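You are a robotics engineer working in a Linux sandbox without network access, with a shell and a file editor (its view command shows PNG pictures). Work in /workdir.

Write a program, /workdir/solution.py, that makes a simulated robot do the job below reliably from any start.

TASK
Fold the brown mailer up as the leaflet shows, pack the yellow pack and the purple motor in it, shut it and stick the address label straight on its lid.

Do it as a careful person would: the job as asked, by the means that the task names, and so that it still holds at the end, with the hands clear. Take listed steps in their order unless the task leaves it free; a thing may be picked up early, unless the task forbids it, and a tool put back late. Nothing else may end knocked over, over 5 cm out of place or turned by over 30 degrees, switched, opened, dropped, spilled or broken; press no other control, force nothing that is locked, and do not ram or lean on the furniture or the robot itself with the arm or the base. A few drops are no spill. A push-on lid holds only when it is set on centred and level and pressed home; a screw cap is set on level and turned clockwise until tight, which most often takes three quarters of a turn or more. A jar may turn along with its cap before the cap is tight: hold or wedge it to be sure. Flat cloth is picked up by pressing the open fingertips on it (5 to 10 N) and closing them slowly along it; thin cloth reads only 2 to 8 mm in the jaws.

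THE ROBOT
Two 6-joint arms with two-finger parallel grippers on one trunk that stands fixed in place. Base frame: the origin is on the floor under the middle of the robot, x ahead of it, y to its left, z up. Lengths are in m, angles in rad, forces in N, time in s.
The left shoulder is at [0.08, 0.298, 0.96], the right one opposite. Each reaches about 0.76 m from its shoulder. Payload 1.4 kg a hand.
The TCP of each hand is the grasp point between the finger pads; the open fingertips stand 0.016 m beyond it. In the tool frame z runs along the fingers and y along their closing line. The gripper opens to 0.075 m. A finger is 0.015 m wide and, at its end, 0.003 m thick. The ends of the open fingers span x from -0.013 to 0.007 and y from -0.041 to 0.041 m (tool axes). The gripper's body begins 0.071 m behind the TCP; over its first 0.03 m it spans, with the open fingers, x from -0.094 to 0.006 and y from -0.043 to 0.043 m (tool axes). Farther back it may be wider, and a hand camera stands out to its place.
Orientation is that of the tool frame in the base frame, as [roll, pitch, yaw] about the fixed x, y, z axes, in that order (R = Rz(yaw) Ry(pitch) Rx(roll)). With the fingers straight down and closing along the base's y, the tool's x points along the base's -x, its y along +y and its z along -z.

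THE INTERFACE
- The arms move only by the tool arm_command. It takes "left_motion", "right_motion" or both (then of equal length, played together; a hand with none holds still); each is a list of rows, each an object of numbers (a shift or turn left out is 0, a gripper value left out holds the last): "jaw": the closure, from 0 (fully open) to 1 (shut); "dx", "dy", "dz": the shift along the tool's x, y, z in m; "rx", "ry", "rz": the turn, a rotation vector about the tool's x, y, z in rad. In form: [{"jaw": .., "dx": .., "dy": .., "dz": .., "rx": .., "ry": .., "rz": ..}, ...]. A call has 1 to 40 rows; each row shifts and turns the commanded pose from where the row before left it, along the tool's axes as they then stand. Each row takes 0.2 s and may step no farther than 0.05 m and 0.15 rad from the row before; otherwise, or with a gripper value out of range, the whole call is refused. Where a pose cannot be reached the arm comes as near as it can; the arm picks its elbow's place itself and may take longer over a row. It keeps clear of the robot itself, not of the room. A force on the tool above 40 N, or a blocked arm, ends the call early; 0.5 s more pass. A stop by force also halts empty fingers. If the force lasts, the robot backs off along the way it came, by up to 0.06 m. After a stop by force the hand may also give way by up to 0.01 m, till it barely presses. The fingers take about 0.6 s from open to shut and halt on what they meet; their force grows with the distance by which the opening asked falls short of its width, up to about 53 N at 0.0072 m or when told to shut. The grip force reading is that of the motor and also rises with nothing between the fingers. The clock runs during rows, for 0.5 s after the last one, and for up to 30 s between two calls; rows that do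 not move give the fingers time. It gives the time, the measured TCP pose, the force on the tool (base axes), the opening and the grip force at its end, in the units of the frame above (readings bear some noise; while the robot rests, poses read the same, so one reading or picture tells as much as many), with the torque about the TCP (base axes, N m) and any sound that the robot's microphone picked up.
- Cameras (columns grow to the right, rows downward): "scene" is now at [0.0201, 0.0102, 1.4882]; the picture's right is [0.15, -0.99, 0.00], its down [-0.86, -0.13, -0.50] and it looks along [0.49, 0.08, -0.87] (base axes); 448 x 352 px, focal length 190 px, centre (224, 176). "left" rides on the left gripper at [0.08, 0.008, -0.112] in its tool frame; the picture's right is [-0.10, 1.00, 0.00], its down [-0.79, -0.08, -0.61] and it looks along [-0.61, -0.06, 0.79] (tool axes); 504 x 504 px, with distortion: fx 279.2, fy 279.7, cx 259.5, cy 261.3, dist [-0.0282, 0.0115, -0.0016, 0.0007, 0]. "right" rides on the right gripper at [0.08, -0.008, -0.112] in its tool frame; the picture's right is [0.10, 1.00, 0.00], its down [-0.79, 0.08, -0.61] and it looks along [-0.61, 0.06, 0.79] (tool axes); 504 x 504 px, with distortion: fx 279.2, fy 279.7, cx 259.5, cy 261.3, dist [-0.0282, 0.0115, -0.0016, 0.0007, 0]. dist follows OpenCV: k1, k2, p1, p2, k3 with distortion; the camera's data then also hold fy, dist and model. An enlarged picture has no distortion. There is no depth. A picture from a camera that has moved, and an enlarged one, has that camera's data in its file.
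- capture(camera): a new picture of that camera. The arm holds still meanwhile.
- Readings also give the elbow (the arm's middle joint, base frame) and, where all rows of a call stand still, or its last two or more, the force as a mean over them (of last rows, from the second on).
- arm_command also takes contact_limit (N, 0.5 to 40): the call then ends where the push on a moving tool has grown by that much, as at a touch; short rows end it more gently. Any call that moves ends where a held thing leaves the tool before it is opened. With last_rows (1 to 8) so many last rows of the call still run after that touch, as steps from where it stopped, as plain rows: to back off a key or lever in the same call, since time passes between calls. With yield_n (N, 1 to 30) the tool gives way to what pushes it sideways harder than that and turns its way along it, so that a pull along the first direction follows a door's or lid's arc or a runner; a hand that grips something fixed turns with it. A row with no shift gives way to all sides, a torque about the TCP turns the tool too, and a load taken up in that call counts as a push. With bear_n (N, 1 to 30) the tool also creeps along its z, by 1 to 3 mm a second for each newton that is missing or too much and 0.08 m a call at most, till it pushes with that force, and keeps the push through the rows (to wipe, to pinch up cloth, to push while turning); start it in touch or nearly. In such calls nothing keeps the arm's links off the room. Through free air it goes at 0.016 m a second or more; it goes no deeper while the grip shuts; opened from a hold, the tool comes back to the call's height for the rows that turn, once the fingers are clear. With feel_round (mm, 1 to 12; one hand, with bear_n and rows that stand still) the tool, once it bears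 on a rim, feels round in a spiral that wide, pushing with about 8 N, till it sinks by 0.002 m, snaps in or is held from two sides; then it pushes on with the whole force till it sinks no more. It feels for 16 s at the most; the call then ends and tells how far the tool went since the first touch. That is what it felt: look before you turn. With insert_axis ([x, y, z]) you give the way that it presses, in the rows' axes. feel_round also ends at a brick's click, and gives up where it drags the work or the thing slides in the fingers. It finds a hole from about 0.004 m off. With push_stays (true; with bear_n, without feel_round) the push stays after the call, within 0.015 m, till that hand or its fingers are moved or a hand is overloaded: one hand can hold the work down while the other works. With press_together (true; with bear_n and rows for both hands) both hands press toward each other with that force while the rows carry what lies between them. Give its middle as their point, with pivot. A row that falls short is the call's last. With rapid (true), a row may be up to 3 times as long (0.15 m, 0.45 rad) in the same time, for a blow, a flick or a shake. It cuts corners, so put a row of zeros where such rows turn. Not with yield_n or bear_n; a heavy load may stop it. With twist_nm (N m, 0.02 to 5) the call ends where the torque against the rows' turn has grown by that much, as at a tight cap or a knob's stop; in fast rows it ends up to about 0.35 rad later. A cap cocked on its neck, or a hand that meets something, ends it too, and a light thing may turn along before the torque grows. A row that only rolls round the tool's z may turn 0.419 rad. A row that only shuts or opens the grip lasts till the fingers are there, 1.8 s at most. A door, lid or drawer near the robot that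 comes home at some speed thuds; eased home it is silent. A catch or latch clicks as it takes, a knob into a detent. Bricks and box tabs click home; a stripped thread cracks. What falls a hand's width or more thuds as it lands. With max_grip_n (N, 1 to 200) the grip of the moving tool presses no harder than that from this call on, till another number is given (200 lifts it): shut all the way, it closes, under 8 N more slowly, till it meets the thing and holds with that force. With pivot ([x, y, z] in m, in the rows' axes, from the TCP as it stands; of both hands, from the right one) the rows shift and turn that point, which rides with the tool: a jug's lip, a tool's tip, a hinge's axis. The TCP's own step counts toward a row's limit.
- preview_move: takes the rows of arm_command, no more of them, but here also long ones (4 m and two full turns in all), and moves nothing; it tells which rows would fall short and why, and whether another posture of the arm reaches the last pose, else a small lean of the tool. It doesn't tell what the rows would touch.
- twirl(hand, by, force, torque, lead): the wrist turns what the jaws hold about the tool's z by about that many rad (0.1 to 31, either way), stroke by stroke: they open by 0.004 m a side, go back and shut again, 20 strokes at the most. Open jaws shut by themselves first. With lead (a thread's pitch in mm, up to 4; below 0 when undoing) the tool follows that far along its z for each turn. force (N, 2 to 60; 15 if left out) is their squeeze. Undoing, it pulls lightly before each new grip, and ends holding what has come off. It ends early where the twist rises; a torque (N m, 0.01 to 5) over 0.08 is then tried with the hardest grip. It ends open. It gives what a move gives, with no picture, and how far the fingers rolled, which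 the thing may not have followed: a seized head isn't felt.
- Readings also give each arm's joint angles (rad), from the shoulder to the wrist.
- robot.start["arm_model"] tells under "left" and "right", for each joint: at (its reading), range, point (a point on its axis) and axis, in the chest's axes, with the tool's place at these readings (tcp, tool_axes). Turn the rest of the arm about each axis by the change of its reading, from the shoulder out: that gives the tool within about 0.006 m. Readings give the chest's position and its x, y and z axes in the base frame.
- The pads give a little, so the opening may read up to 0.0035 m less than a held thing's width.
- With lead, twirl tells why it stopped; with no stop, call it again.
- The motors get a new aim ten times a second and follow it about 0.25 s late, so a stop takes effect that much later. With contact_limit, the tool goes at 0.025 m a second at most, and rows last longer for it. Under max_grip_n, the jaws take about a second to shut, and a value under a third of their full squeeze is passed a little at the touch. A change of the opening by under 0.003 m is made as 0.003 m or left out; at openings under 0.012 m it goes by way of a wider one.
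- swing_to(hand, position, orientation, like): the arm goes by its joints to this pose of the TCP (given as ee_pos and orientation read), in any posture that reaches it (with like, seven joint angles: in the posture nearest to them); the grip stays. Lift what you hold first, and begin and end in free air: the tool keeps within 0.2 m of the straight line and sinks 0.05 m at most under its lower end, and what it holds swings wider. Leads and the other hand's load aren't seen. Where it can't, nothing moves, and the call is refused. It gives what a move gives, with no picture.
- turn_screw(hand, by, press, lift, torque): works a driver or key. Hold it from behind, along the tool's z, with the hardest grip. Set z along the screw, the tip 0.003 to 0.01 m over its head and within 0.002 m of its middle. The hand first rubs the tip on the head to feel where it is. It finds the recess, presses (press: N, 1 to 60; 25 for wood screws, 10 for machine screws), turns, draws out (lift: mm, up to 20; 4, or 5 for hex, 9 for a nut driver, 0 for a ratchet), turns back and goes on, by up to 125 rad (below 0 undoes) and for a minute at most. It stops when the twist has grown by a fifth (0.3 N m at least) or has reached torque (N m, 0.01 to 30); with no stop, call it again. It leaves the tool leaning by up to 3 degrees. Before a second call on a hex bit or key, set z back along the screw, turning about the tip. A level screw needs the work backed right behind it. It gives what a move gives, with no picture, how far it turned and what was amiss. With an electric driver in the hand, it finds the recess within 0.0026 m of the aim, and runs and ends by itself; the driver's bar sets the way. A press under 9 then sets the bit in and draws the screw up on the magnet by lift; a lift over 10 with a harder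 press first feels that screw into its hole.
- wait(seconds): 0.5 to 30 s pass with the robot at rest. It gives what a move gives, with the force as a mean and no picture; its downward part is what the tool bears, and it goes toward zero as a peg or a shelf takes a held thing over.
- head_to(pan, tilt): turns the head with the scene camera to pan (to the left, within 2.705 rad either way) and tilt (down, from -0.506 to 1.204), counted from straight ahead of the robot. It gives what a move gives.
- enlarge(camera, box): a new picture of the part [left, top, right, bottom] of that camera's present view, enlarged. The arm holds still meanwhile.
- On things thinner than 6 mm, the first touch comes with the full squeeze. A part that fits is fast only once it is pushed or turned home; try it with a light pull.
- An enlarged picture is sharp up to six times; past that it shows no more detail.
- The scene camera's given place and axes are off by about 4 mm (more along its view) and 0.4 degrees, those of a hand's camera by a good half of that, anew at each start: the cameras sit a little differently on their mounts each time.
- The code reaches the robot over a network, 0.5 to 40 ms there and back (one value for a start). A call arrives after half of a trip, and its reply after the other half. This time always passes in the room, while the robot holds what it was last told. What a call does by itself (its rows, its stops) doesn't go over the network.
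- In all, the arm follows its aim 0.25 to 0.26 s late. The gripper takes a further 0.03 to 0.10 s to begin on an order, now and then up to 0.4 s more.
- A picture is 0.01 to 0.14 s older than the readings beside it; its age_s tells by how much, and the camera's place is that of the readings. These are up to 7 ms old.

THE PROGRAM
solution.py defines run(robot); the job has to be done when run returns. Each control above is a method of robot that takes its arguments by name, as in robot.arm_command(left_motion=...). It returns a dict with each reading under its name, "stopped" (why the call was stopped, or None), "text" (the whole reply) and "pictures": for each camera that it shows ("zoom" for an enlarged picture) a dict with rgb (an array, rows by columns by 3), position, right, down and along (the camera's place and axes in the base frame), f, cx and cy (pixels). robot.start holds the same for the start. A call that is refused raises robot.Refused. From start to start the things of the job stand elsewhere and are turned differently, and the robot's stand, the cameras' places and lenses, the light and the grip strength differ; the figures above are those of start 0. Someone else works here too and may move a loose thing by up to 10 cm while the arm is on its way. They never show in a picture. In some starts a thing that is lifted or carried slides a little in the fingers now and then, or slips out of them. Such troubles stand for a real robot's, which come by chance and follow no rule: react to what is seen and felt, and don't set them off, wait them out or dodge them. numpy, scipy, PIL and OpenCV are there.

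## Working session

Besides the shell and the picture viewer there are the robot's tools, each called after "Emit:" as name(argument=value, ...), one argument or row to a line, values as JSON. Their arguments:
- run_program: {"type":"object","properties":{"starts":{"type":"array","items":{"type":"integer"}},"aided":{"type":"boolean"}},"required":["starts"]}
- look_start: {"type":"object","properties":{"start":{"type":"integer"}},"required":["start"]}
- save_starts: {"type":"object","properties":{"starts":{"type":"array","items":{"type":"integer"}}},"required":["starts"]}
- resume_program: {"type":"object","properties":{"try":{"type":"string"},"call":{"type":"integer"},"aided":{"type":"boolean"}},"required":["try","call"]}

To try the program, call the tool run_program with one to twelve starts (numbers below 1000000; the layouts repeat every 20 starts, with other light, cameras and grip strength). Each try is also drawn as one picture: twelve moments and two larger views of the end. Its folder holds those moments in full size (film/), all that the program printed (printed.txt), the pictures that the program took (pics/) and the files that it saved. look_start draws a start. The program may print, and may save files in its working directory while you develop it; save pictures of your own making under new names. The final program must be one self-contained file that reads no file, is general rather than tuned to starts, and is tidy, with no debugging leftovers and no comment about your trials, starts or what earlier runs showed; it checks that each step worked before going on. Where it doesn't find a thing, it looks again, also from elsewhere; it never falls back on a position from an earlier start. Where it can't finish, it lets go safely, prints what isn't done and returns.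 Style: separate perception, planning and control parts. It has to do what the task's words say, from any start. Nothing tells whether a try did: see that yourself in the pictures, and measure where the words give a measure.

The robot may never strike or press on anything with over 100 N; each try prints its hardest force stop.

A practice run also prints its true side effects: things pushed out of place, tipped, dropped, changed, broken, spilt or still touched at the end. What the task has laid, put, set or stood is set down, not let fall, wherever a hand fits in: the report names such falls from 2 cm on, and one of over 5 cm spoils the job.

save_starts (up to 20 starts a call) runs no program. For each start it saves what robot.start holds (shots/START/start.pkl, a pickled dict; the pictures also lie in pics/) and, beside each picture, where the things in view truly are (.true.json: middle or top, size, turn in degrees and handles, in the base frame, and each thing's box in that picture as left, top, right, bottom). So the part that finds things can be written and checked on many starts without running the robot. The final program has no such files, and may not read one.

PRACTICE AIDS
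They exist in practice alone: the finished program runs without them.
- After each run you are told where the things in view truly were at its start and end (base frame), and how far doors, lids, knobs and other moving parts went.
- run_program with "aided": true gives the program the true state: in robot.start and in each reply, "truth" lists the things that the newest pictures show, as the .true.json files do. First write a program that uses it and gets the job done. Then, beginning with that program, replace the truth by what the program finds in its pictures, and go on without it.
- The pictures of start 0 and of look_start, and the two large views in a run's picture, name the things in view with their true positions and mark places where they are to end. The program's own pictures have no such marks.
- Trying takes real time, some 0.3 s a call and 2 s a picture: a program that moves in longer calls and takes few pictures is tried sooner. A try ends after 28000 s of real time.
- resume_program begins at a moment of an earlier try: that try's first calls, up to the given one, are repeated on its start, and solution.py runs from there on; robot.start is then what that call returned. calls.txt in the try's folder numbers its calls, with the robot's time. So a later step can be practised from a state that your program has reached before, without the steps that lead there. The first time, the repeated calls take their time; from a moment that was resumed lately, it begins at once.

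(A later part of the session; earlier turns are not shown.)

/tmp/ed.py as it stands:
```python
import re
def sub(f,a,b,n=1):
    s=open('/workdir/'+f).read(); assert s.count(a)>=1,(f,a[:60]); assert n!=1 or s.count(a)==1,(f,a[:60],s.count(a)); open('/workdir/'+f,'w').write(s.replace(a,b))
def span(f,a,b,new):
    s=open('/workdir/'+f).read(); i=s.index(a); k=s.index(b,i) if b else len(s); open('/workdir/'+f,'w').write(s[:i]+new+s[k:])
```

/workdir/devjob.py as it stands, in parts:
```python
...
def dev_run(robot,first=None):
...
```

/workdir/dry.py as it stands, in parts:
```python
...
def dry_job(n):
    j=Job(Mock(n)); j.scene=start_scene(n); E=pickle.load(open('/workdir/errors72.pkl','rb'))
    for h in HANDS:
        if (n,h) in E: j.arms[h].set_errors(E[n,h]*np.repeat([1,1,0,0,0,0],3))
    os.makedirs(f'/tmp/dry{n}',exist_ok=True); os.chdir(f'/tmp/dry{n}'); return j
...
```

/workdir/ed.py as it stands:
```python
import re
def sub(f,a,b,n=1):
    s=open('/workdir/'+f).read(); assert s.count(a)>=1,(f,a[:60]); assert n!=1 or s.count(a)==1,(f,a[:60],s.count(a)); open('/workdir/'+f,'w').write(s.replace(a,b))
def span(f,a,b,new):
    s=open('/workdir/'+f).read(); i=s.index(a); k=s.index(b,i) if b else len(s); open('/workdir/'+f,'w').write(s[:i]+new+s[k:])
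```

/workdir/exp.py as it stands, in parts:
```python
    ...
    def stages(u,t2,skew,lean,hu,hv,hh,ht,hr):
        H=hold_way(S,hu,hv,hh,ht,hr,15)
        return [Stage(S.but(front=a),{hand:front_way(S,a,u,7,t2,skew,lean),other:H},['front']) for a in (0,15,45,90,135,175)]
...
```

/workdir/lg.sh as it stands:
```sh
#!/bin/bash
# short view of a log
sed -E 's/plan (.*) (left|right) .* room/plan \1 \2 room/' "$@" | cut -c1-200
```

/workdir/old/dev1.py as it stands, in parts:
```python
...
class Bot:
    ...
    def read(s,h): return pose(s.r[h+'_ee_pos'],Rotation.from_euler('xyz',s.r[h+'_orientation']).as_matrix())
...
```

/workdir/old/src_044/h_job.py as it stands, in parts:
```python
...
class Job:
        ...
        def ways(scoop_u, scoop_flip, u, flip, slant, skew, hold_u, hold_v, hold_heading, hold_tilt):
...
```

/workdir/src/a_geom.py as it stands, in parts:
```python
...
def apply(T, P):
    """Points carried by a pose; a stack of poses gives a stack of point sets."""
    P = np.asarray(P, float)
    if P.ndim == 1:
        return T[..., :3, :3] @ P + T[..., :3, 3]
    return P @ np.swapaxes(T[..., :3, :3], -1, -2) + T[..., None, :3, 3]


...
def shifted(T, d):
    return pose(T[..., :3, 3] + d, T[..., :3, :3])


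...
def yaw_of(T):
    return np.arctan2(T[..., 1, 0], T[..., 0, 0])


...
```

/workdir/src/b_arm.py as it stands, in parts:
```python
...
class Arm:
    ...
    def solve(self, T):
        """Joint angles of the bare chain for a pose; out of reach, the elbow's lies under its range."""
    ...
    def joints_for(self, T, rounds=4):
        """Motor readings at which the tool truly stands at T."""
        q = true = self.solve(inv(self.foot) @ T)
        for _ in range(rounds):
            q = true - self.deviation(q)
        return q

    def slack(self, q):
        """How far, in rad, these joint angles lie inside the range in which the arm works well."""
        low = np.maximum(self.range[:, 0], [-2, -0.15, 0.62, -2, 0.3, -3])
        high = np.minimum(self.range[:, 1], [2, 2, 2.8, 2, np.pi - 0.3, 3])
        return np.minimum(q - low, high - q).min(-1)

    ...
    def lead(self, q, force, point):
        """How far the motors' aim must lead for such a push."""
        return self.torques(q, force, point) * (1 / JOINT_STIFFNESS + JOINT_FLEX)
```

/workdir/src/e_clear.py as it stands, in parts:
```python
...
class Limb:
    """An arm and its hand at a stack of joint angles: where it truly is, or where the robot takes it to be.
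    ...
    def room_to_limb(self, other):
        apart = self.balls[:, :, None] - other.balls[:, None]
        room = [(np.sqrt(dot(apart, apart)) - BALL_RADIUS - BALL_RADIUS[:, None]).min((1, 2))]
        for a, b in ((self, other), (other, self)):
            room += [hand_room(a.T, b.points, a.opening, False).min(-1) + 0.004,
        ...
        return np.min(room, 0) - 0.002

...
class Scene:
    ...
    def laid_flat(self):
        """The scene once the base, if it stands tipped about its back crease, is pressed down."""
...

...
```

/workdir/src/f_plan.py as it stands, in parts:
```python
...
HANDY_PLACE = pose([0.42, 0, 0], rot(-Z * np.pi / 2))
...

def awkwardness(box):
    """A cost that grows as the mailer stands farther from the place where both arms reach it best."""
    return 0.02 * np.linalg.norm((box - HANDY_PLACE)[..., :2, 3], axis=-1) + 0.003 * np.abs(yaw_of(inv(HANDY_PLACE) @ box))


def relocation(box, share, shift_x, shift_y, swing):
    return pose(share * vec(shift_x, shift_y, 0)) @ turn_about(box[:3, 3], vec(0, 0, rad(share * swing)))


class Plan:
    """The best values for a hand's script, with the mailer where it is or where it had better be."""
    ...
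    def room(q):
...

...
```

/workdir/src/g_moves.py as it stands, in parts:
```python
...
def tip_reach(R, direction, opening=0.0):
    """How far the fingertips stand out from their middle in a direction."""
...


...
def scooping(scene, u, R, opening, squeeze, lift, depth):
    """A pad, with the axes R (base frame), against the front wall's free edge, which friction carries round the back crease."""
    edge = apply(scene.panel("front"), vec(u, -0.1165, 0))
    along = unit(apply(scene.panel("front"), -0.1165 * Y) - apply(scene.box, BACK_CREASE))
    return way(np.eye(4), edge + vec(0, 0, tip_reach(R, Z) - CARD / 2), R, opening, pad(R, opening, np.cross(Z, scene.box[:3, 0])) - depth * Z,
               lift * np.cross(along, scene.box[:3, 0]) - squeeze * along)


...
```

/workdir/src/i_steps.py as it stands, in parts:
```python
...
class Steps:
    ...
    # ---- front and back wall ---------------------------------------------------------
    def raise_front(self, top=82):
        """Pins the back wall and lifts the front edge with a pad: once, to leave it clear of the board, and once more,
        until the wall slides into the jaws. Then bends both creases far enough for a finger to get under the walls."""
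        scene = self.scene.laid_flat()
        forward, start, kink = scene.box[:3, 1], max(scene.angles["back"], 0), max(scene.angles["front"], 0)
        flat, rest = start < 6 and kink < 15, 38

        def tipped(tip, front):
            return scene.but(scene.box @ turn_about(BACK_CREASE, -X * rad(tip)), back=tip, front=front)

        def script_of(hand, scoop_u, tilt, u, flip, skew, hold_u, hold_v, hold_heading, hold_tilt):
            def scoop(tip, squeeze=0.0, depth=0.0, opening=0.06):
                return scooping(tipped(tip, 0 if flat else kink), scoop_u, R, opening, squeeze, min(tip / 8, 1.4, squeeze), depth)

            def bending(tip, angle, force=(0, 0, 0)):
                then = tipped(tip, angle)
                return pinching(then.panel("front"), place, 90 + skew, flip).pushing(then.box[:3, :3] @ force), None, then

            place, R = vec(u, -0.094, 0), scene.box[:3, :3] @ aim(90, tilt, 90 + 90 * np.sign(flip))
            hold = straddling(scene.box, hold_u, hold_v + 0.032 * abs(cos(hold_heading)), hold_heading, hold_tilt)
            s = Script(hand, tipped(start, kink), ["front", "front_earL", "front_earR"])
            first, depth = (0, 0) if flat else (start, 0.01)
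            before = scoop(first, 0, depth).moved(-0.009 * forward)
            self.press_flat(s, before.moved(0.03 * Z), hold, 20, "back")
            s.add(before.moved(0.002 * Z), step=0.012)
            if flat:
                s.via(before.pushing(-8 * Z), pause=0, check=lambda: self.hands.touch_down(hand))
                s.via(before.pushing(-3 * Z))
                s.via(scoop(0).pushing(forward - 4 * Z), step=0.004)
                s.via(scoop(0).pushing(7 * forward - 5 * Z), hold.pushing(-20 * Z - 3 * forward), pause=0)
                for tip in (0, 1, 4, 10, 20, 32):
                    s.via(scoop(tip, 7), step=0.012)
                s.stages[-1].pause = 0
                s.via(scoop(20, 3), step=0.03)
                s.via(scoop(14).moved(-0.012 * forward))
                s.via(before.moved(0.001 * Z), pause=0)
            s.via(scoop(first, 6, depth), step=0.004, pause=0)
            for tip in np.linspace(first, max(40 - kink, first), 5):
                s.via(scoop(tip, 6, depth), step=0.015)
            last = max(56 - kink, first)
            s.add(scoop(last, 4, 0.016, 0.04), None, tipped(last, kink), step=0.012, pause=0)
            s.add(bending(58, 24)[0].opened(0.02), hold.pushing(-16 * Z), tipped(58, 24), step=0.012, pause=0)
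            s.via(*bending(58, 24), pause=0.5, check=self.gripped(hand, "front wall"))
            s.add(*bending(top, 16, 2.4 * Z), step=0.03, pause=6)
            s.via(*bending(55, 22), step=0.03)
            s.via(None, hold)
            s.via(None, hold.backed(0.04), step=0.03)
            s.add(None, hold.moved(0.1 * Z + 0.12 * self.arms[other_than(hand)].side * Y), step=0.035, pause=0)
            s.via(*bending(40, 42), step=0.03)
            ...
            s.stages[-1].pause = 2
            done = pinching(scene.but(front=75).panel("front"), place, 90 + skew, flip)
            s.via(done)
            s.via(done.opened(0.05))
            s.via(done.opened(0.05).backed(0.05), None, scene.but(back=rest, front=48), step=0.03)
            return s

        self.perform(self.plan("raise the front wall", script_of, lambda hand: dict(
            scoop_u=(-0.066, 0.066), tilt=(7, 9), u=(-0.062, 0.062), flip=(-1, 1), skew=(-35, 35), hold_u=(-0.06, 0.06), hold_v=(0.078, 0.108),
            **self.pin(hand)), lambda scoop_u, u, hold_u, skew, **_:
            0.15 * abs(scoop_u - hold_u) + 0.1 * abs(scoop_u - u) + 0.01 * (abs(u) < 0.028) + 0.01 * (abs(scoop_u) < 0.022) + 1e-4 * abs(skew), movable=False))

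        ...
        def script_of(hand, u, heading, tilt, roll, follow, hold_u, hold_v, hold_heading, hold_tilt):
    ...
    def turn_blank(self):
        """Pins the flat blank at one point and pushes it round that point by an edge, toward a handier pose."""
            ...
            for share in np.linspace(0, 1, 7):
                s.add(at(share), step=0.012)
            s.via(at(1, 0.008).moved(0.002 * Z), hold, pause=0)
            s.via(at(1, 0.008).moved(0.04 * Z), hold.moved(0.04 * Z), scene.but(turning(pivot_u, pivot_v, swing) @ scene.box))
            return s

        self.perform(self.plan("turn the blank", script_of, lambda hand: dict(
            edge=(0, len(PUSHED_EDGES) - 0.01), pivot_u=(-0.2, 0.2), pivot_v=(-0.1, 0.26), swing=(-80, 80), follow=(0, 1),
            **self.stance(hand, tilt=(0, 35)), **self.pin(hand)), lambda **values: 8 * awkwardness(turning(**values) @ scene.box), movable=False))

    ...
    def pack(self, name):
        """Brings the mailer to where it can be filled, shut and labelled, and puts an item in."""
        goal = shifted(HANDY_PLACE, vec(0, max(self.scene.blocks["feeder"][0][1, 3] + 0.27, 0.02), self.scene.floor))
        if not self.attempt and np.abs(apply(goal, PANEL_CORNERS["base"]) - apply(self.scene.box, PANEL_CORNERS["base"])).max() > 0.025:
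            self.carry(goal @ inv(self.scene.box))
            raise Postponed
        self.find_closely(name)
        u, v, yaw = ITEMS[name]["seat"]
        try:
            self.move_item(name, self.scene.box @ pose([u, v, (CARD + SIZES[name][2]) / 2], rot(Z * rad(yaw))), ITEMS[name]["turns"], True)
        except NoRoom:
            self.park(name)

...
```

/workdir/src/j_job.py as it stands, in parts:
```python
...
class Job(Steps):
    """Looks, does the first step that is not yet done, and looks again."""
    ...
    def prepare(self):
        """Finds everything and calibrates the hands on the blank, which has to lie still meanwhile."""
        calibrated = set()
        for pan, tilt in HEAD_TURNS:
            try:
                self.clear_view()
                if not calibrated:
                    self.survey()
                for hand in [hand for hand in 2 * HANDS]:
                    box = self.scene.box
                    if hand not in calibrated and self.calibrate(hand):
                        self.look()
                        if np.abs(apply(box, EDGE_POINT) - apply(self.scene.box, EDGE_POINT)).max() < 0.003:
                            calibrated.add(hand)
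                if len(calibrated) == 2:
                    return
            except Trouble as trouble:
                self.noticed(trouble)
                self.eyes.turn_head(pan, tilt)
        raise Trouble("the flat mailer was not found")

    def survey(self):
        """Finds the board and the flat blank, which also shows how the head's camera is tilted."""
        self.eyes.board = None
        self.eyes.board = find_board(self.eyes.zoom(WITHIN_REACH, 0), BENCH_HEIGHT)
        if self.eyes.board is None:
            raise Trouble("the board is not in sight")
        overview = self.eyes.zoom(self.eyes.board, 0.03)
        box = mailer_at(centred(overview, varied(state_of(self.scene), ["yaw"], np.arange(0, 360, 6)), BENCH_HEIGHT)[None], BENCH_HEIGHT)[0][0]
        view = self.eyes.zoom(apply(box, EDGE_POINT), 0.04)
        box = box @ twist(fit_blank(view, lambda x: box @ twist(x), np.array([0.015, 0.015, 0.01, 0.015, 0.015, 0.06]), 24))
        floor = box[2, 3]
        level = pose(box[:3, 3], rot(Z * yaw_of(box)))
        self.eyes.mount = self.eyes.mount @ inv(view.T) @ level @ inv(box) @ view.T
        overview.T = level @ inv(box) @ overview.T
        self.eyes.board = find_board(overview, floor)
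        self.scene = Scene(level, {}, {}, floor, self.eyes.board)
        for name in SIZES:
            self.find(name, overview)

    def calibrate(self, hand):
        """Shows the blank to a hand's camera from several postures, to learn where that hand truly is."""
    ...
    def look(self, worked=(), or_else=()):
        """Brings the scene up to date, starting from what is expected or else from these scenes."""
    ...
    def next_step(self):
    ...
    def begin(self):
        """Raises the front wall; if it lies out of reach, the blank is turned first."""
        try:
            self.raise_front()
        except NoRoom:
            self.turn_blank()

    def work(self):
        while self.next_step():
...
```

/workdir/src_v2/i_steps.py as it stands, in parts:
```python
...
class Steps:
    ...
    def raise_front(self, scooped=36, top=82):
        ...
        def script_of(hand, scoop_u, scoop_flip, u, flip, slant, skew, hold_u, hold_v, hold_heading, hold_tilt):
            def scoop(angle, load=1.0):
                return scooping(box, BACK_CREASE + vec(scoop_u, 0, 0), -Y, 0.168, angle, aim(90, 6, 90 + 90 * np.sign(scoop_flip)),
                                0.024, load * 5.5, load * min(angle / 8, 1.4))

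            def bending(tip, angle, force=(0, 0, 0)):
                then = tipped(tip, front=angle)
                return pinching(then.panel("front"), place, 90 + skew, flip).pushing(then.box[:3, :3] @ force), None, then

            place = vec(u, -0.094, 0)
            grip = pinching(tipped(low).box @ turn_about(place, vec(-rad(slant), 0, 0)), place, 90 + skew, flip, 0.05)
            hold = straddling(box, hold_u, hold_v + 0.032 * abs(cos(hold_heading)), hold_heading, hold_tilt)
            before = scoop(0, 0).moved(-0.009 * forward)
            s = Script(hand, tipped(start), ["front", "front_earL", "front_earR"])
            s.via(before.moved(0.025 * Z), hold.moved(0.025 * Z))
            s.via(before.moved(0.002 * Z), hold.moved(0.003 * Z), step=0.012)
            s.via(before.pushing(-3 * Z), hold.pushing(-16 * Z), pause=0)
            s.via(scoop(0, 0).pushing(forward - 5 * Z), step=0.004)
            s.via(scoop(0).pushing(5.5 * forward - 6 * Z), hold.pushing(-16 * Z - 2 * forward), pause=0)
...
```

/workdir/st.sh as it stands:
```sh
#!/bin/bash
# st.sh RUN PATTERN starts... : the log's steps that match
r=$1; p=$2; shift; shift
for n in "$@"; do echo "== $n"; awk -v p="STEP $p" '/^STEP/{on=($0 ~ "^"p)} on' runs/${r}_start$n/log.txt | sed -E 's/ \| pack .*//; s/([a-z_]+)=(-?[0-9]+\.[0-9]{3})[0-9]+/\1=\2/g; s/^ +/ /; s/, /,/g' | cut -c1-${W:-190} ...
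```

Emit:
run_program(
  starts=[1,9,10],
  aided=true,
)

```text
start 1: the program ran to its end; ended at 149 s after 83 calls; force stops 0; side effects: none; picture: runs/075_start1/film.png
truly, at the start (base frame, m): brown mailer middle [0.465, -0.06, 0.75], turned -90.0 degrees; yellow pack middle [0.567, 0.15, 0.762], turned 59.0 degrees; brown mailer inside top [0.469, -0.06, 0.752], turned -90.0 degrees; purple motor middle [0.603, 0.314, 0.767], turned 2.0 degrees; address label middle [0.468, -0.375, 0.824], turned -90.0 degrees; brown mailer right front ear middle [0.383, -0.162, 0.75], turned to -0.0 degrees (shut 90.0, open 0.0); brown mailer front wall middle [0.381, -0.06, 0.75], turned to 0.0 degrees (shut 90.0, open 0.0); brown mailer right outer wall middle [0.465, -0.176, 0.75], turned to 0.0 degrees (shut 90.0, open 0.0); brown mailer right wall top middle [0.465, -0.212, 0.75], turned to -0.0 degrees (shut 90.0, open 0.0); brown mailer left front ear middle [0.382, 0.043, 0.75], turned to -0.0 degrees (shut 90.0, open 0.0); brown mailer right inner wall middle [0.465, -0.247, 0.75], turned to -0.0 degrees (shut 90.0, open 0.0); brown mailer left outer wall middle [0.465, 0.056, 0.75], turned to -0.0 degrees (shut 90.0, open 0.0); brown mailer right back ear middle [0.548, -0.162, 0.75], turned to 0.0 degrees (shut 90.0, open 0.0); parcel board middle [0.54, -0.06, 0.744], turned -90.0 degrees; brown mailer back wall middle [0.549, -0.06, 0.75], turned to -0.0 degrees (shut 90.0, open 0.0); brown mailer left wall top middle [0.465, 0.092, 0.75], turned to -0.0 degrees (shut 90.0, open 0.0)
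truly, at the end (base frame, m): brown mailer middle [0.467, -0.061, 0.75], turned -89.0 degrees; yellow pack middle [0.567, 0.15, 0.762], turned 59.0 degrees; brown mailer inside top [0.471, -0.061, 0.752], turned -89.0 degrees; purple motor middle [0.603, 0.314, 0.767], turned 2.0 degrees; address label middle [0.468, -0.375, 0.824], turned -90.0 degrees; label feeder middle [0.511, -0.375, 0.786], turned -90.0 degrees; brown mailer right inner wall middle [0.471, -0.247, 0.751], turned to -0.0 degrees (shut 90.0, open 0.0); brown mailer right front ear middle [0.398, -0.165, 0.774], turned to -0.0 degrees (shut 90.0, open 0.0); brown mailer right wall top middle [0.47, -0.212, 0.751], turned to -0.0 degrees (shut 90.0, open 0.0); brown mailer right outer wall middle [0.47, -0.177, 0.751], turned to 0.5 degrees (shut 90.0, open 0.0)
truly, parts that move: brown mailer right front ear turns from 90 (shut) to 0 (open) degrees: -0 at the start, -0 to -0 on the way, -0 at the end; brown mailer front wall turns from 90 (shut) to 0 (open) degrees: 0 at the start, -0.8 to 93.8 on the way, 50.2 at the end; brown mailer right outer wall turns from 90 (shut) to 0 (open) degrees: 0 at the start, 0 to 0.7 on the way, 0.5 at the end; brown mailer right wall top turns from 90 (shut) to 0 (open) degrees: -0 at the start, -0 to -0 on the way, -0 at the end; brown mailer left front ear turns from 90 (shut) to 0 (open) degrees: -0 at the start, -0 to -0 on the way, 0 at the end; brown mailer right inner wall turns from 90 (shut) to 0 (open) degrees: -0 at the start, -0 to -0 on the way, -0 at the end; brown mailer left outer wall turns from 90 (shut) to 0 (open) degrees: -0 at the start, -0 to 0.1 on the way, 0.1 at the end; brown mailer right back ear turns from 90 (shut) to 0 (open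) degrees: 0 at the start, 0 to 0.2 on the way, 0.2 at the end
STOP ('crease_front', ())

start 9: the program ran to its end; ended at 190 s after 111 calls; force stops 0; side effects: none; picture: runs/075_start9/film.png
truly, at the start (base frame, m): brown mailer middle [0.363, 0.134, 0.75], turned -89.0 degrees; yellow pack middle [0.534, 0.344, 0.762], turned -34.0 degrees; brown mailer inside top [0.367, 0.134, 0.752], turned -89.0 degrees; purple motor middle [0.433, 0.469, 0.767], turned 104.0 degrees; address label middle [0.368, -0.181, 0.824], turned -89.0 degrees; brown mailer right front ear middle [0.281, 0.03, 0.75], turned to -0.0 degrees (shut 90.0, open 0.0); brown mailer right outer wall middle [0.364, 0.018, 0.75], turned to 0.0 degrees (shut 90.0, open 0.0); brown mailer front wall middle [0.279, 0.133, 0.75], turned to 0.0 degrees (shut 90.0, open 0.0); brown mailer right wall top middle [0.364, -0.018, 0.75], turned to -0.0 degrees (shut 90.0, open 0.0); brown mailer right inner wall middle [0.364, -0.053, 0.75], turned to -0.0 degrees (shut 90.0, open 0.0); brown mailer left front ear middle [0.279, 0.235, 0.75], turned to -0.0 degrees (shut 90.0, open 0.0); brown mailer left wall top middle [0.361, 0.285, 0.75], turned to -0.0 degrees (shut 90.0, open 0.0); brown mailer left outer wall middle [0.362, 0.25, 0.75], turned to -0.0 degrees (shut 90.0, open 0.0); brown mailer left inner wall middle [0.361, 0.32, 0.75], turned to -0.0 degrees (shut 90.0, open 0.0); brown mailer right back ear middle [0.446, 0.032, 0.75], turned to 0.0 degrees (shut 90.0, open 0.0); parcel board middle [0.438, 0.134, 0.744], turned -89.0 degrees
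truly, at the end (base frame, m): brown mailer middle [0.365, 0.136, 0.75], turned -90.0 degrees; yellow pack middle [0.534, 0.344, 0.762], turned -34.0 degrees; brown mailer inside top [0.369, 0.136, 0.752], turned -90.0 degrees; purple motor middle [0.433, 0.469, 0.767], turned 104.0 degrees; address label middle [0.368, -0.181, 0.824], turned -89.0 degrees; model lighthouse middle [0.54, -0.61, 0.866], turned -90.0 degrees; brown mailer left inner wall middle [0.365, 0.322, 0.751], turned to -0.0 degrees (shut 90.0, open 0.0); teal platter middle [0.54, -0.61, 0.814], turned -90.0 degrees; brown mailer left wall top middle [0.365, 0.288, 0.751], turned to -0.0 degrees (shut 90.0, open 0.0); brown mailer left front ear middle [0.294, 0.238, 0.774], turned to -0.0 degrees (shut 90.0, open 0.0); brown mailer left outer wall middle [0.365, 0.252, 0.751], turned to 0.4 degrees (shut 90.0, open 0.0); label feeder middle [0.411, -0.181, 0.786], turned -89.0 degrees; brown mailer left back ear middle [0.44, 0.238, 0.771], turned to 0.1 degrees (shut 90.0, open 0.0); brown mailer left lid wing middle [0.504, 0.231, 0.825], turned to 0.1 degrees (shut 90.0, open 0.0)
truly, parts that move: brown mailer right front ear turns from 90 (shut) to 0 (open) degrees: -0 at the start, -0 to -0 on the way, 0 at the end; brown mailer right outer wall turns from 90 (shut) to 0 (open) degrees: 0 at the start, 0 to 0.1 on the way, 0.1 at the end; brown mailer front wall turns from 90 (shut) to 0 (open) degrees: 0 at the start, -0.1 to 93.9 on the way, 50.4 at the end; brown mailer right wall top turns from 90 (shut) to 0 (open) degrees: -0 at the start, -0 to -0 on the way, -0 at the end; brown mailer right inner wall turns from 90 (shut) to 0 (open) degrees: -0 at the start, -0 to -0 on the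 way, -0 at the end; brown mailer left front ear turns from 90 (shut) to 0 (open) degrees: -0 at the start, -0 to -0 on the way, -0 at the end; brown mailer left wall top turns from 90 (shut) to 0 (open) degrees: -0 at the start, -0 to -0 on the way, -0 at the end; brown mailer left outer wall turns from 90 (shut) to 0 (open) degrees: -0 at the start, -0 to 0.4 on the way, 0.4 at the end
STOP ('crease_front', ())

start 10: the program ran to its end; ended at 184 s after 111 calls; force stops 0; side effects: none; picture: runs/075_start10/film.png
truly, at the start (base frame, m): brown mailer middle [0.478, 0.103, 0.75], turned -151.0 degrees; yellow pack middle [0.351, 0.312, 0.762], turned 62.0 degrees; brown mailer inside top [0.48, 0.1, 0.752], turned -151.0 degrees; purple motor middle [0.451, 0.385, 0.767], turned 142.0 degrees; address label middle [0.412, -0.273, 0.824], turned -90.0 degrees; brown mailer right inner wall middle [0.314, 0.014, 0.75], turned to -0.0 degrees (shut 90.0, open 0.0); brown mailer right wall top middle [0.345, 0.03, 0.75], turned to -0.0 degrees (shut 90.0, open 0.0); brown mailer right outer wall middle [0.377, 0.048, 0.75], turned to 0.0 degrees (shut 90.0, open 0.0); brown mailer right front ear middle [0.349, 0.127, 0.75], turned to -0.0 degrees (shut 90.0, open 0.0); brown mailer right back ear middle [0.428, -0.018, 0.75], turned to 0.0 degrees (shut 90.0, open 0.0); brown mailer front wall middle [0.438, 0.177, 0.75], turned to 0.0 degrees (shut 90.0, open 0.0); brown mailer right lid wing middle [0.474, -0.088, 0.75], turned to 0.0 degrees (shut 90.0, open 0.0); parcel board middle [0.483, 0.042, 0.744], turned -90.0 degrees; brown mailer left front ear middle [0.529, 0.225, 0.75], turned to -0.0 degrees (shut 90.0, open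 0.0); brown mailer back wall middle [0.519, 0.03, 0.75], turned to -0.0 degrees (shut 90.0, open 0.0); label feeder middle [0.455, -0.273, 0.786], turned -90.0 degrees
truly, at the end (base frame, m): brown mailer middle [0.476, 0.103, 0.75], turned -150.0 degrees; yellow pack middle [0.351, 0.312, 0.762], turned 62.0 degrees; brown mailer inside top [0.478, 0.099, 0.752], turned -150.0 degrees; purple motor middle [0.451, 0.385, 0.767], turned 142.0 degrees; address label middle [0.41, -0.277, 0.824], turned -88.0 degrees; label feeder middle [0.453, -0.275, 0.786], turned -88.0 degrees; model lighthouse middle [0.59, -0.71, 0.866], turned -90.0 degrees; teal platter middle [0.59, -0.71, 0.814], turned -90.0 degrees
truly, parts that move: brown mailer right inner wall turns from 90 (shut) to 0 (open) degrees: -0 at the start, -0 to -0 on the way, -0 at the end; brown mailer right wall top turns from 90 (shut) to 0 (open) degrees: -0 at the start, -0 to -0 on the way, -0 at the end; brown mailer right outer wall turns from 90 (shut) to 0 (open) degrees: 0 at the start, 0 to 0.8 on the way, 0.6 at the end; brown mailer right front ear turns from 90 (shut) to 0 (open) degrees: -0 at the start, -0 to -0 on the way, 0 at the end; brown mailer right back ear turns from 90 (shut) to 0 (open) degrees: 0 at the start, -0.7 to 0.3 on the way, 0.3 at the end; brown mailer front wall turns from 90 (shut) to 0 (open) degrees: 0 at the start, -0.7 to 92.4 on the way, 49.5 at the end; brown mailer right lid wing turns from 90 (shut) to 0 (open) degrees: 0 at the start, 0 to 0.3 on the way, 0.3 at the end; brown mailer left front ear turns from 90 (shut) to 0 (open) degrees: -0 at the start, -0 to -0 on the way, 0 at the end
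STOP ('crease_front', ())
```

```bash
cd /workdir; W=200 ./st.sh 075 'begin' 1 9 10 | sed -E 's/plan raise the front wall//' | head -60
```

```text
== 1
STEP begin try 0 call 62 t=92
  right scoop_u=0.063 tilt=7.06 u=0.061 flip=-0.127 skew=35 hold_u=-0.001 hold_v=0.102 hold_heading=20 hold_tilt=47.1 room 6 cost 29 6s 
 3 c65 r o60 e[0,1,2] F[0,0,1] l o60 e[-3,4,-7] F[0,0,20] | 517 -60 -90.0
 5 c66 r o60 e[-2,0,-3] F[1,0,7] l o60 e[-3,4,-7] F[1,-1,20] | 517 -60 -90.0
 8 c67 r o60 e[2,-2,-2] F[-7,-1,3] l o60 e[-6,1,-5] F[3,0,20] | 517 -60 -90.0
 14 c68 r o60 e[-3,-2,-7] F[-4,1,2] l o60 e[-6,1,-5] F[3,0,20] | 517 -60 -90.0 tip=26 front=8 back=26
 17 c69 r o60 e[2,0,-1] F[0,0,1] l o60 e[-6,0,-5] F[2,0,20] | 516 -60 -90.0
 18 c70 r o60 e[3,0,-2] F[-6,-1,0] l o60 e[-6,1,-5] F[2,-1,20] | 516 -60 -90.0
 24 c71 r o40 e[9,5,-6] F[-4,-1,-1] l o60 e[-6,0,-5] F[1,0,21] | 516 -60 -90.0 tip=56 front=7 back=55
 25 c72 r o20 e[-7,1,-6] F[0,1,0] l o60 e[-3,2,-3] F[0,0,15] | 517 -60 -90.0 tip=59 front=5 back=58
 26 c74 r o2 e[1,1,-5] F[0,0,-1] l o60 e[-4,2,-4] F[-1,1,15] | 516 -60 -90.0 tip=58 front=23 back=57
 27 c76 r o2 e[6,1,-3] F[-3,0,-2] l o60 e[-4,2,-4] F[-1,1,16] | 517 -60 -90.0 tip=87 front=10 back=85
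 31 c77 r o2 e[7,1,-1] F[0,0,2] l o60 e[-1,1,-5] F[-2,0,-1] | 517 -60 -90.0 tip=60 front=15 back=59
 35 c79 r o2 e[-1,0,-5] F[0,0,1] l o60 e[-2,1,-5] F[-1,-1,0] | 515 -60 -90.0 front=94 back=41
 38 c80 r o50 e[0,0,-4] F[1,1,0] l o60 e[-2,1,-5] F[-1,0,-1] | 518 -60 -89.0 front=50 back=41
 look p82 520 -60 -88.7 front=49 back=41 
== 9
STEP begin try 0 call 90 t=134
  left scoop_u=-0.025 tilt=8.32 u=-0.029 flip=0.246 skew=-13.5 hold_u=0.016 hold_v=0.099 hold_heading=176 hold_tilt=43.9 room 14 cost 12 6s 
 3 c93 l o60 e[0,-2,-1] F[0,1,-1] r o60 e[1,-4,1] F[-2,-1,21] | 414 135 -89.0
 5 c94 l o60 e[-4,-1,-6] F[-2,1,2] r o60 e[1,-4,1] F[-1,-1,22] | 414 135 -89.0
 8 c95 l o60 e[0,-1,-6] F[-7,0,5] r o60 e[-1,-2,2] F[1,-1,20] | 414 135 -89.0
 14 c96 l o60 e[-5,0,-8] F[-7,1,2] r o60 e[-1,-2,2] F[1,0,21] | 415 134 -90.0 tip=27 front=8 back=26
 17 c97 l o60 e[0,-1,-3] F[0,0,1] r o60 e[-1,-2,2] F[0,-2,21] | 414 134 -90.0
 18 c98 l o61 e[2,-4,-6] F[-8,-1,0] r o60 e[-1,-2,2] F[1,-1,20] | 414 134 -90.0
 24 c99 l o40 e[-1,-2,-7] F[-4,0,1] r o60 e[-1,-2,2] F[0,-1,21] | 414 134 -90.0 tip=49 front=8 back=48
 25 c100 l o20 e[-8,-2,-8] F[0,0,0] r o60 e[2,-4,3] F[-3,-3,18] | 415 134 -90.0 tip=60 front=6 back=57
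 26 c102 l o2 e[0,-2,-6] F[-1,0,-1] r o60 e[2,-3,4] F[-1,-2,16] | 415 134 -90.0 tip=59 front=24 back=56
 27 c104 l o2 e[6,-2,-5] F[-2,0,1] r o60 e[2,-3,4] F[0,-2,16] | 415 134 -90.0 tip=88 front=10 back=85
 31 c105 l o2 e[7,-2,-4] F[1,-1,2] r o60 e[2,-1,-3] F[3,1,-1] | 414 134 -90.0 tip=61 front=16 back=61
 35 c107 l o2 e[-3,-2,-7] F[-2,0,1] r o60 e[1,-1,-4] F[1,0,0] | 412 134 -90.0 front=94 back=40
 38 c108 l o50 e[-1,-4,-6] F[2,-1,-1] r o60 e[1,-1,-4] F[1,0,0] | 416 136 -90.0 front=50 back=41
 look p110 416 143 -90.2 front=53(!50) back=40 
== 10
STEP begin try 0 call 90 t=130
  left scoop_u=0.058 tilt=7.35 u=0.058 flip=-0.97 skew=29.6 hold_u=0.057 hold_v=0.1 hold_heading=210 hold_tilt=42.9 room 16 cost 9 4s 
 3 c93 l o60 e[0,0,2] F[-1,1,1] r o60 e[-4,-2,-3] F[-1,2,19] | 503 58 -151.0
 5 c94 l o60 e[-2,1,-6] F[1,0,5] r o60 e[-4,-2,-3] F[-1,0,20] | 503 58 -151.0
 8 c95 l o61 e[0,-3,-6] F[-7,6,2] r o60 e[-6,1,-4] F[0,-1,21] | 503 58 -151.0
 14 c96 l o61 e[-4,2,-9] F[-5,6,2] r o60 e[-6,1,-3] F[0,-2,19] | 503 58 -151.0 tip=27 front=8 back=26
 17 c97 l o60 e[1,-1,-3] F[2,-1,0] r o60 e[-6,1,-4] F[0,-2,21] | 503 58 -151.0
 18 c98 l o61 e[2,-3,-4] F[-1,6,1] r o60 e[-6,1,-3] F[0,-1,20] | 503 58 -151.0
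 24 c99 l o40 e[4,-3,-6] F[-2,3,0] r o60 e[-6,1,-4] F[1,-2,20] | 503 58 -151.0 tip=52 front=8 back=52
 25 c100 l o20 e[-2,7,-10] F[0,0,0] r o60 e[-1,-3,-2] F[-1,0,17] | 503 58 -151.0 tip=60 front=6 back=56
 26 c102 l o2 e[1,1,-8] F[1,0,0] r o60 e[-2,-1,-2] F[-1,-1,16] | 503 58 -151.0 tip=58 front=26 back=54 lid=4
 27 c104 l o2 e[4,-5,-5] F[-1,3,0] r o60 e[-2,-2,-2] F[0,0,16] | 503 57 -151.0 tip=88 front=10 back=83 lid=5
 31 c105 l o2 e[6,-6,-5] F[1,0,0] r o60 e[-2,0,-4] F[-2,0,0] | 503 58 -151.0 tip=61 front=17 back=59
 35 c107 l o2 e[-3,4,-8] F[-1,0,2] r o60 e[-2,0,-4] F[0,0,-1] | 499 63 -151.0 front=92 back=40
 38 c108 l o50 e[0,-1,-6] F[2,-1,-1] r o60 e[-2,0,-4] F[0,0,0] | 502 58 -150.0 front=50 back=40
 look p110 500 65 -149.3 front=51 back=39 outerL=5 
```

```bash
cd /workdir
cat > e1.py <<'EOF'
from ed import *
f='src/j_job.py'
span(f,'                for hand in [hand for hand in 2 * HANDS]:','                if len(calibrated) == 2','''                for hand in 2 * HANDS:
                    if hand not in calibrated and self.calibrate(hand) & self.lay_still():
                        calibrated.add(hand)
''')
sub(f,'''    def survey(self):''','''    def lay_still(self):
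        """Whether the flat blank still lies where it was found."""
        before = self.scene
        self.look()
        box = self.scene.laid_flat().box
        still = np.abs(apply(box, EDGE_POINT) - apply(before.box, EDGE_POINT)).max() < 0.003
        self.scene = self.scene.but(before.box if still else box, **before.angles)
        return still

    def survey(self):''')
EOF
python3 e1.py; cat > solution.py <<'EOF'
exec(open('/workdir/dev.py').read())
Job.stop=staticmethod(lambda j,key: j.attempt>=3 or j.hands.reading['t']>1400)
def run(robot): dev_run(robot)
EOF
for n in 2 16; do (timeout 280 python3 dry.py $n crease_back 2>&1 | cut -c1-220 > /tmp/d$n.txt) & done; wait; cat /tmp/d2.txt /tmp/d16.txt | ./lg.sh
```

```text
STEP begin try 0 call 0 t=0
  plan raise the front wall right room -77 cost 14103 2s 
  plan turn the blank left room 10 cost 30 6s 
  look 451 43 -37.0 pack 574 303 -67 motor 330 331 87 feeder 447 -242 -90
STEP begin try 1 call 8 t=19
  plan raise the front wall left room -54 cost 2000 2s 
  plan turn the blank right room 15 cost 21 5s 
  look 457 37 -45.6 pack 574 303 -67 motor 330 331 87 feeder 447 -242 -90
STEP begin try 2 call 14 t=36
  plan raise the front wall left room -24 cost 651 3s 
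  plan turn the blank left room 15 cost 22 6s 
  look 457 37 -45.6 pack 574 303 -67 motor 330 331 87 feeder 447 -242 -90
STEP begin try 3 call 20 t=51
STOP
STEP begin try 0 call 0 t=0
  plan raise the front wall left room -5 cost 85 4s 
  plan turn the blank right room 18 cost 31 5s 
  look 515 167 -89.9 pack 624 355 -179 motor 509 501 -86 feeder 494 -146 -90
STEP begin try 1 call 8 t=11
  plan raise the front wall left room -6 cost 109 4s 
  plan turn the blank right room 18 cost 30 6s 
  look 513 155 -86.2 pack 624 355 -179 motor 509 501 -86 feeder 494 -146 -90
STEP begin try 2 call 14 t=25
  plan raise the front wall left room -9 cost 148 3s 
  plan turn the blank left room 16 cost 27 4s 
  look 512 145 -90.0 pack 624 355 -179 motor 509 501 -86 feeder 494 -146 -90
STEP begin try 3 call 20 t=39
STOP
```

```bash
cd /workdir && cat > why.py <<'EOF'
"""why.py START [markfile] : per-stage room of the next step's plan for both hands"""
__name__='x'
exec(open('/workdir/dry.py').read())
def explain(j,script):
    o=[]
    for k,st in enumerate(script.stages):
        if not st.weighed: continue
        r={}; L={}
        for h,w in st.ways.items():
            a=j.arms[h]; q=a.joints_for(w.T); L[h]=Limb(a,q[None],w.opening)
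            s=min(a.slack(q),a.slack(q+a.lead(q,w.force,w.point)),a.slack(a.solve(inv(a.foot)@w.T)))
            r[h[0]+'reach']=0.004+0.08*s; r[h[0]+'scene']=st.scene.room(L[h],st.touched[h])[0]; r[h[0]+'own']=np.min(w.room)
        if len(L)==2: r['arms']=L['left'].room_to_limb(L['right'])[0]
        t=' '.join('%s=%.0f'%(n,v*1e3) for n,v in r.items() if v<0.01)
        if t: o.append('%d: %s'%(k,t))
    print('   ','; '.join(o))
def plan(what,script_of,ranges_of,dislike=None,hands=HANDS,movable=True):
    for h in hands:
        p=Plan(j.arms,j.scene,script_of,h,ranges_of(h),dislike,0,None); print(what,h,fmt(p.values),'room %.0f cost %.0f'%(p.room*1e3,p.cost*1e3)); explain(j,script_of(h,**p.values))
    raise Stop
j=dry_job(int(sys.argv[1]))
if len(sys.argv)>2:
    m=pickle.load(open(glob.glob(sys.argv[2] if sys.argv[2][0]=='/' else '/workdir/'+sys.argv[2])[0],'rb')); j.scene,j.done,j.attempts=m.scene,m.done,m.attempts; j.arms.update(m.arms)
j.plan=plan
try: f,a,_=j.next_step(); f(*a)
except Stop: pass
EOF
cat > e1.py <<'EOF'
from ed import *
f='src/i_steps.py'
sub(f,'''            def scoop(tip, squeeze=0.0, depth=0.0, opening=0.06):
''','''            def scoop(tip, squeeze=0.0, depth=0.0, leant=0.0, opening=0.06):
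                R = scene.box[:3, :3] @ rot(vec(rad(tilt), 0, 0)) @ aim(180, leant * skew, 90 + 90 * np.sign(flip))
''')
sub(f,'''            place, R = vec(u, -0.094, 0), scene.box[:3, :3] @ aim(90, tilt, 90 + 90 * np.sign(flip))
''','''            place = vec(u, -0.094, 0)
''')
sub(f,'s.via(scoop(tip, 6, depth), step=0.015)','s.via(scoop(tip, 6, depth, np.interp(tip, [first + 10, first + 60], [0, 0.8])), step=0.015)')
sub(f,'scoop(last, 4, 0.016, 0.04)','scoop(last, 4, 0.016, 0.75, 0.04)')
sub(f,'''                for tip in (0, 1, 4, 10, 20, 32):
                    s.via(scoop(tip, 7), step=0.012)
                s.stages[-1].pause = 0
''','''                for tip in (0, 1, 4, 10, 20):
                    s.via(scoop(tip, 7), step=0.012)
                s.add(scoop(34, 7), None, tipped(34, 0), step=0.012, pause=0)
''')
sub(f,'skew=(-35, 35), hold_u=(-0.06, 0.06)','skew=(-48, 48), hold_u=(-0.068, 0.068)')
sub('src/g_moves.py','edge + vec(0, 0, tip_reach(R, Z) - CARD / 2)','edge - CARD / 3 * Z')
EOF
python3 e1.py; python3 why.py 16; python3 why.py 2 '/tmp/dry2/mark_014*'
```

```text
raise the front wall left scoop_u=0.0352 tilt=7.63 u=0.0481 flip=-0.464 skew=-21.3 hold_u=0.068 hold_v=0.0915 hold_heading=161 hold_tilt=48 room -1 cost 69
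    0: rreach=6; 4: rreach=8; 14: rreach=8; 24: rreach=8; 25: rreach=8 rscene=10; 27: rreach=8 rscene=-1
raise the front wall right scoop_u=0.066 tilt=7 u=0.062 flip=0.528 skew=34.2 hold_u=0.0662 hold_v=0.0904 hold_heading=124 hold_tilt=35.2 room -31 cost 2765
    0: rreach=-31 arms=5; 4: rreach=-31 arms=9; 14: rreach=-29 lscene=-6 arms=-63; 24: rreach=-16 lscene=-12 arms=-46; 25: rreach=-13 lscene=-9 arms=-55; 27: rreach=-11 lscene=-19 arms=-35; 31: rreach=-13 lscene=-5; 33: rreach=-18; 34: rreach=-18; 35: rreach=-19 arms=8
raise the front wall left scoop_u=-0.0194 tilt=8.41 u=-0.0561 flip=0.124 skew=-35.7 hold_u=0.068 hold_v=0.099 hold_heading=64.2 hold_tilt=44.8 room -53 cost 2000
    0: arms=-53; 4: arms=-49; 14: rscene=-19 arms=-67; 24: rscene=-8 arms=-50; 25: rscene=-8 arms=-6; 27: rscene=-27
raise the front wall right scoop_u=0.062 tilt=7.33 u=0.062 flip=-0.503 skew=-48 hold_u=0.0619 hold_v=0.108 hold_heading=-13.3 hold_tilt=48 room -152 cost 13657
    25: rscene=-2; 27: rreach=-152; 31: rscene=-2; 33: rscene=-2; 34: rscene=-2 lscene=9; 35: rscene=-2 lscene=9
```

```bash
cd /workdir && cat > e1.py <<'EOF'
from ed import *
f='src/i_steps.py'
sub(f,'def raise_front(self, top=82):','def raise_front(self, top=77):')
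sub(f,'''        scene = self.scene

        def turning(''','''        scene, goal = self.scene, handy_place(self.scene, 0.315)

        def turning(''')
sub(f,'8 * awkwardness(turning(**values) @ scene.box)','8 * awkwardness(turning(**values) @ scene.box, goal)')
sub(f,'''shifted(HANDY_PLACE, vec(0, max(self.scene.blocks["feeder"][0][1, 3] + 0.27, 0.02), self.scene.floor))''','handy_place(self.scene, 0.27)')
f='src/f_plan.py'
span(f,'def awkwardness(','def relocation(','''def handy_place(scene, from_feeder):
    """The place where both arms reach the mailer best, as far as the feeder allows."""
    return shifted(HANDY_PLACE, vec(0, max(scene.blocks["feeder"][0][1, 3] + from_feeder, 0.02), scene.floor))


def awkwardness(box, place=HANDY_PLACE):
    """A cost that grows as the mailer stands farther from a place."""
    return 0.02 * np.linalg.norm((box - place)[..., :2, 3], axis=-1) + 0.003 * np.abs(yaw_of(inv(place) @ box))


''')
f='src/j_job.py'
sub(f,'''            self.turn_blank()
''','''            self.turn_blank()
            raise Postponed
''')
EOF
python3 e1.py; for n in 2 16; do (timeout 280 python3 dry.py $n fold_ear 2>&1 | cut -c1-320 > /tmp/d$n.txt) & done; wait; cat /tmp/d2.txt /tmp/d16.txt | ./lg.sh | cut -c1-100
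```

```text
STEP begin try 0 call 0 t=0
  plan raise the front wall right room -82 cost 15617 3s 
  plan turn the blank left room 7 cost 44 7s 
  TROUBLE Postponed 
  look 461 42 -36.8 pack 574 303 -67 motor 330 331 87 feeder 447 -242 -90
STEP begin try 0 call 12 t=23
  plan raise the front wall right room 5 cost 33 5s 
  look 461 42 -36.8 front=48 back=38 pack 574 303 -67 motor 330 331 87 feeder 447 -242 -90
STEP crease_front try 0 call 30 t=66
  plan fold the front wall right room 16 cost 13 8s 
  look 461 42 -36.8 front=81 back=38 pack 574 303 -67 motor 330 331 87 feeder 447 -242 -90
STEP crease_back try 0 call 36 t=95
  plan fold the back wall left room 10 cost 67 11s 
  look 461 42 -36.8 front=81 back=90 pack 574 303 -67 motor 330 331 87 feeder 447 -242 -90
STEP set_back_wall 68 try 0 call 47 t=134
  plan set the back wall's lean right room 19 cost 13 5s 
  look 461 42 -36.8 front=88 back=68 pack 574 303 -67 motor 330 331 87 feeder 447 -242 -90
STEP fold_ear back L try 0 call 56 t=154
STOP
STEP begin try 0 call 0 t=0
  plan raise the front wall left room 2 cost 51 5s 
  look 514 168 -91.0 front=48 back=38 pack 624 355 -179 motor 509 501 -86 feeder 494 -146 -90
STEP crease_front try 0 call 20 t=40
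  plan fold the front wall right room 17 cost 9 7s 
  look 514 168 -91.0 front=81 back=38 pack 624 355 -179 motor 509 501 -86 feeder 494 -146 -90
STEP crease_back try 0 call 26 t=71
  plan fold the back wall right room 9 cost 70 10s 
  look 514 168 -91.0 front=81 back=90 pack 624 355 -179 motor 509 501 -86 feeder 494 -146 -90
STEP set_back_wall 68 try 0 call 37 t=111
  plan set the back wall's lean left room 19 cost 14 5s 
  look 514 168 -91.0 front=88 back=68 pack 624 355 -179 motor 509 501 -86 feeder 494 -146 -90
STEP fold_ear back L try 0 call 46 t=130
STOP
```

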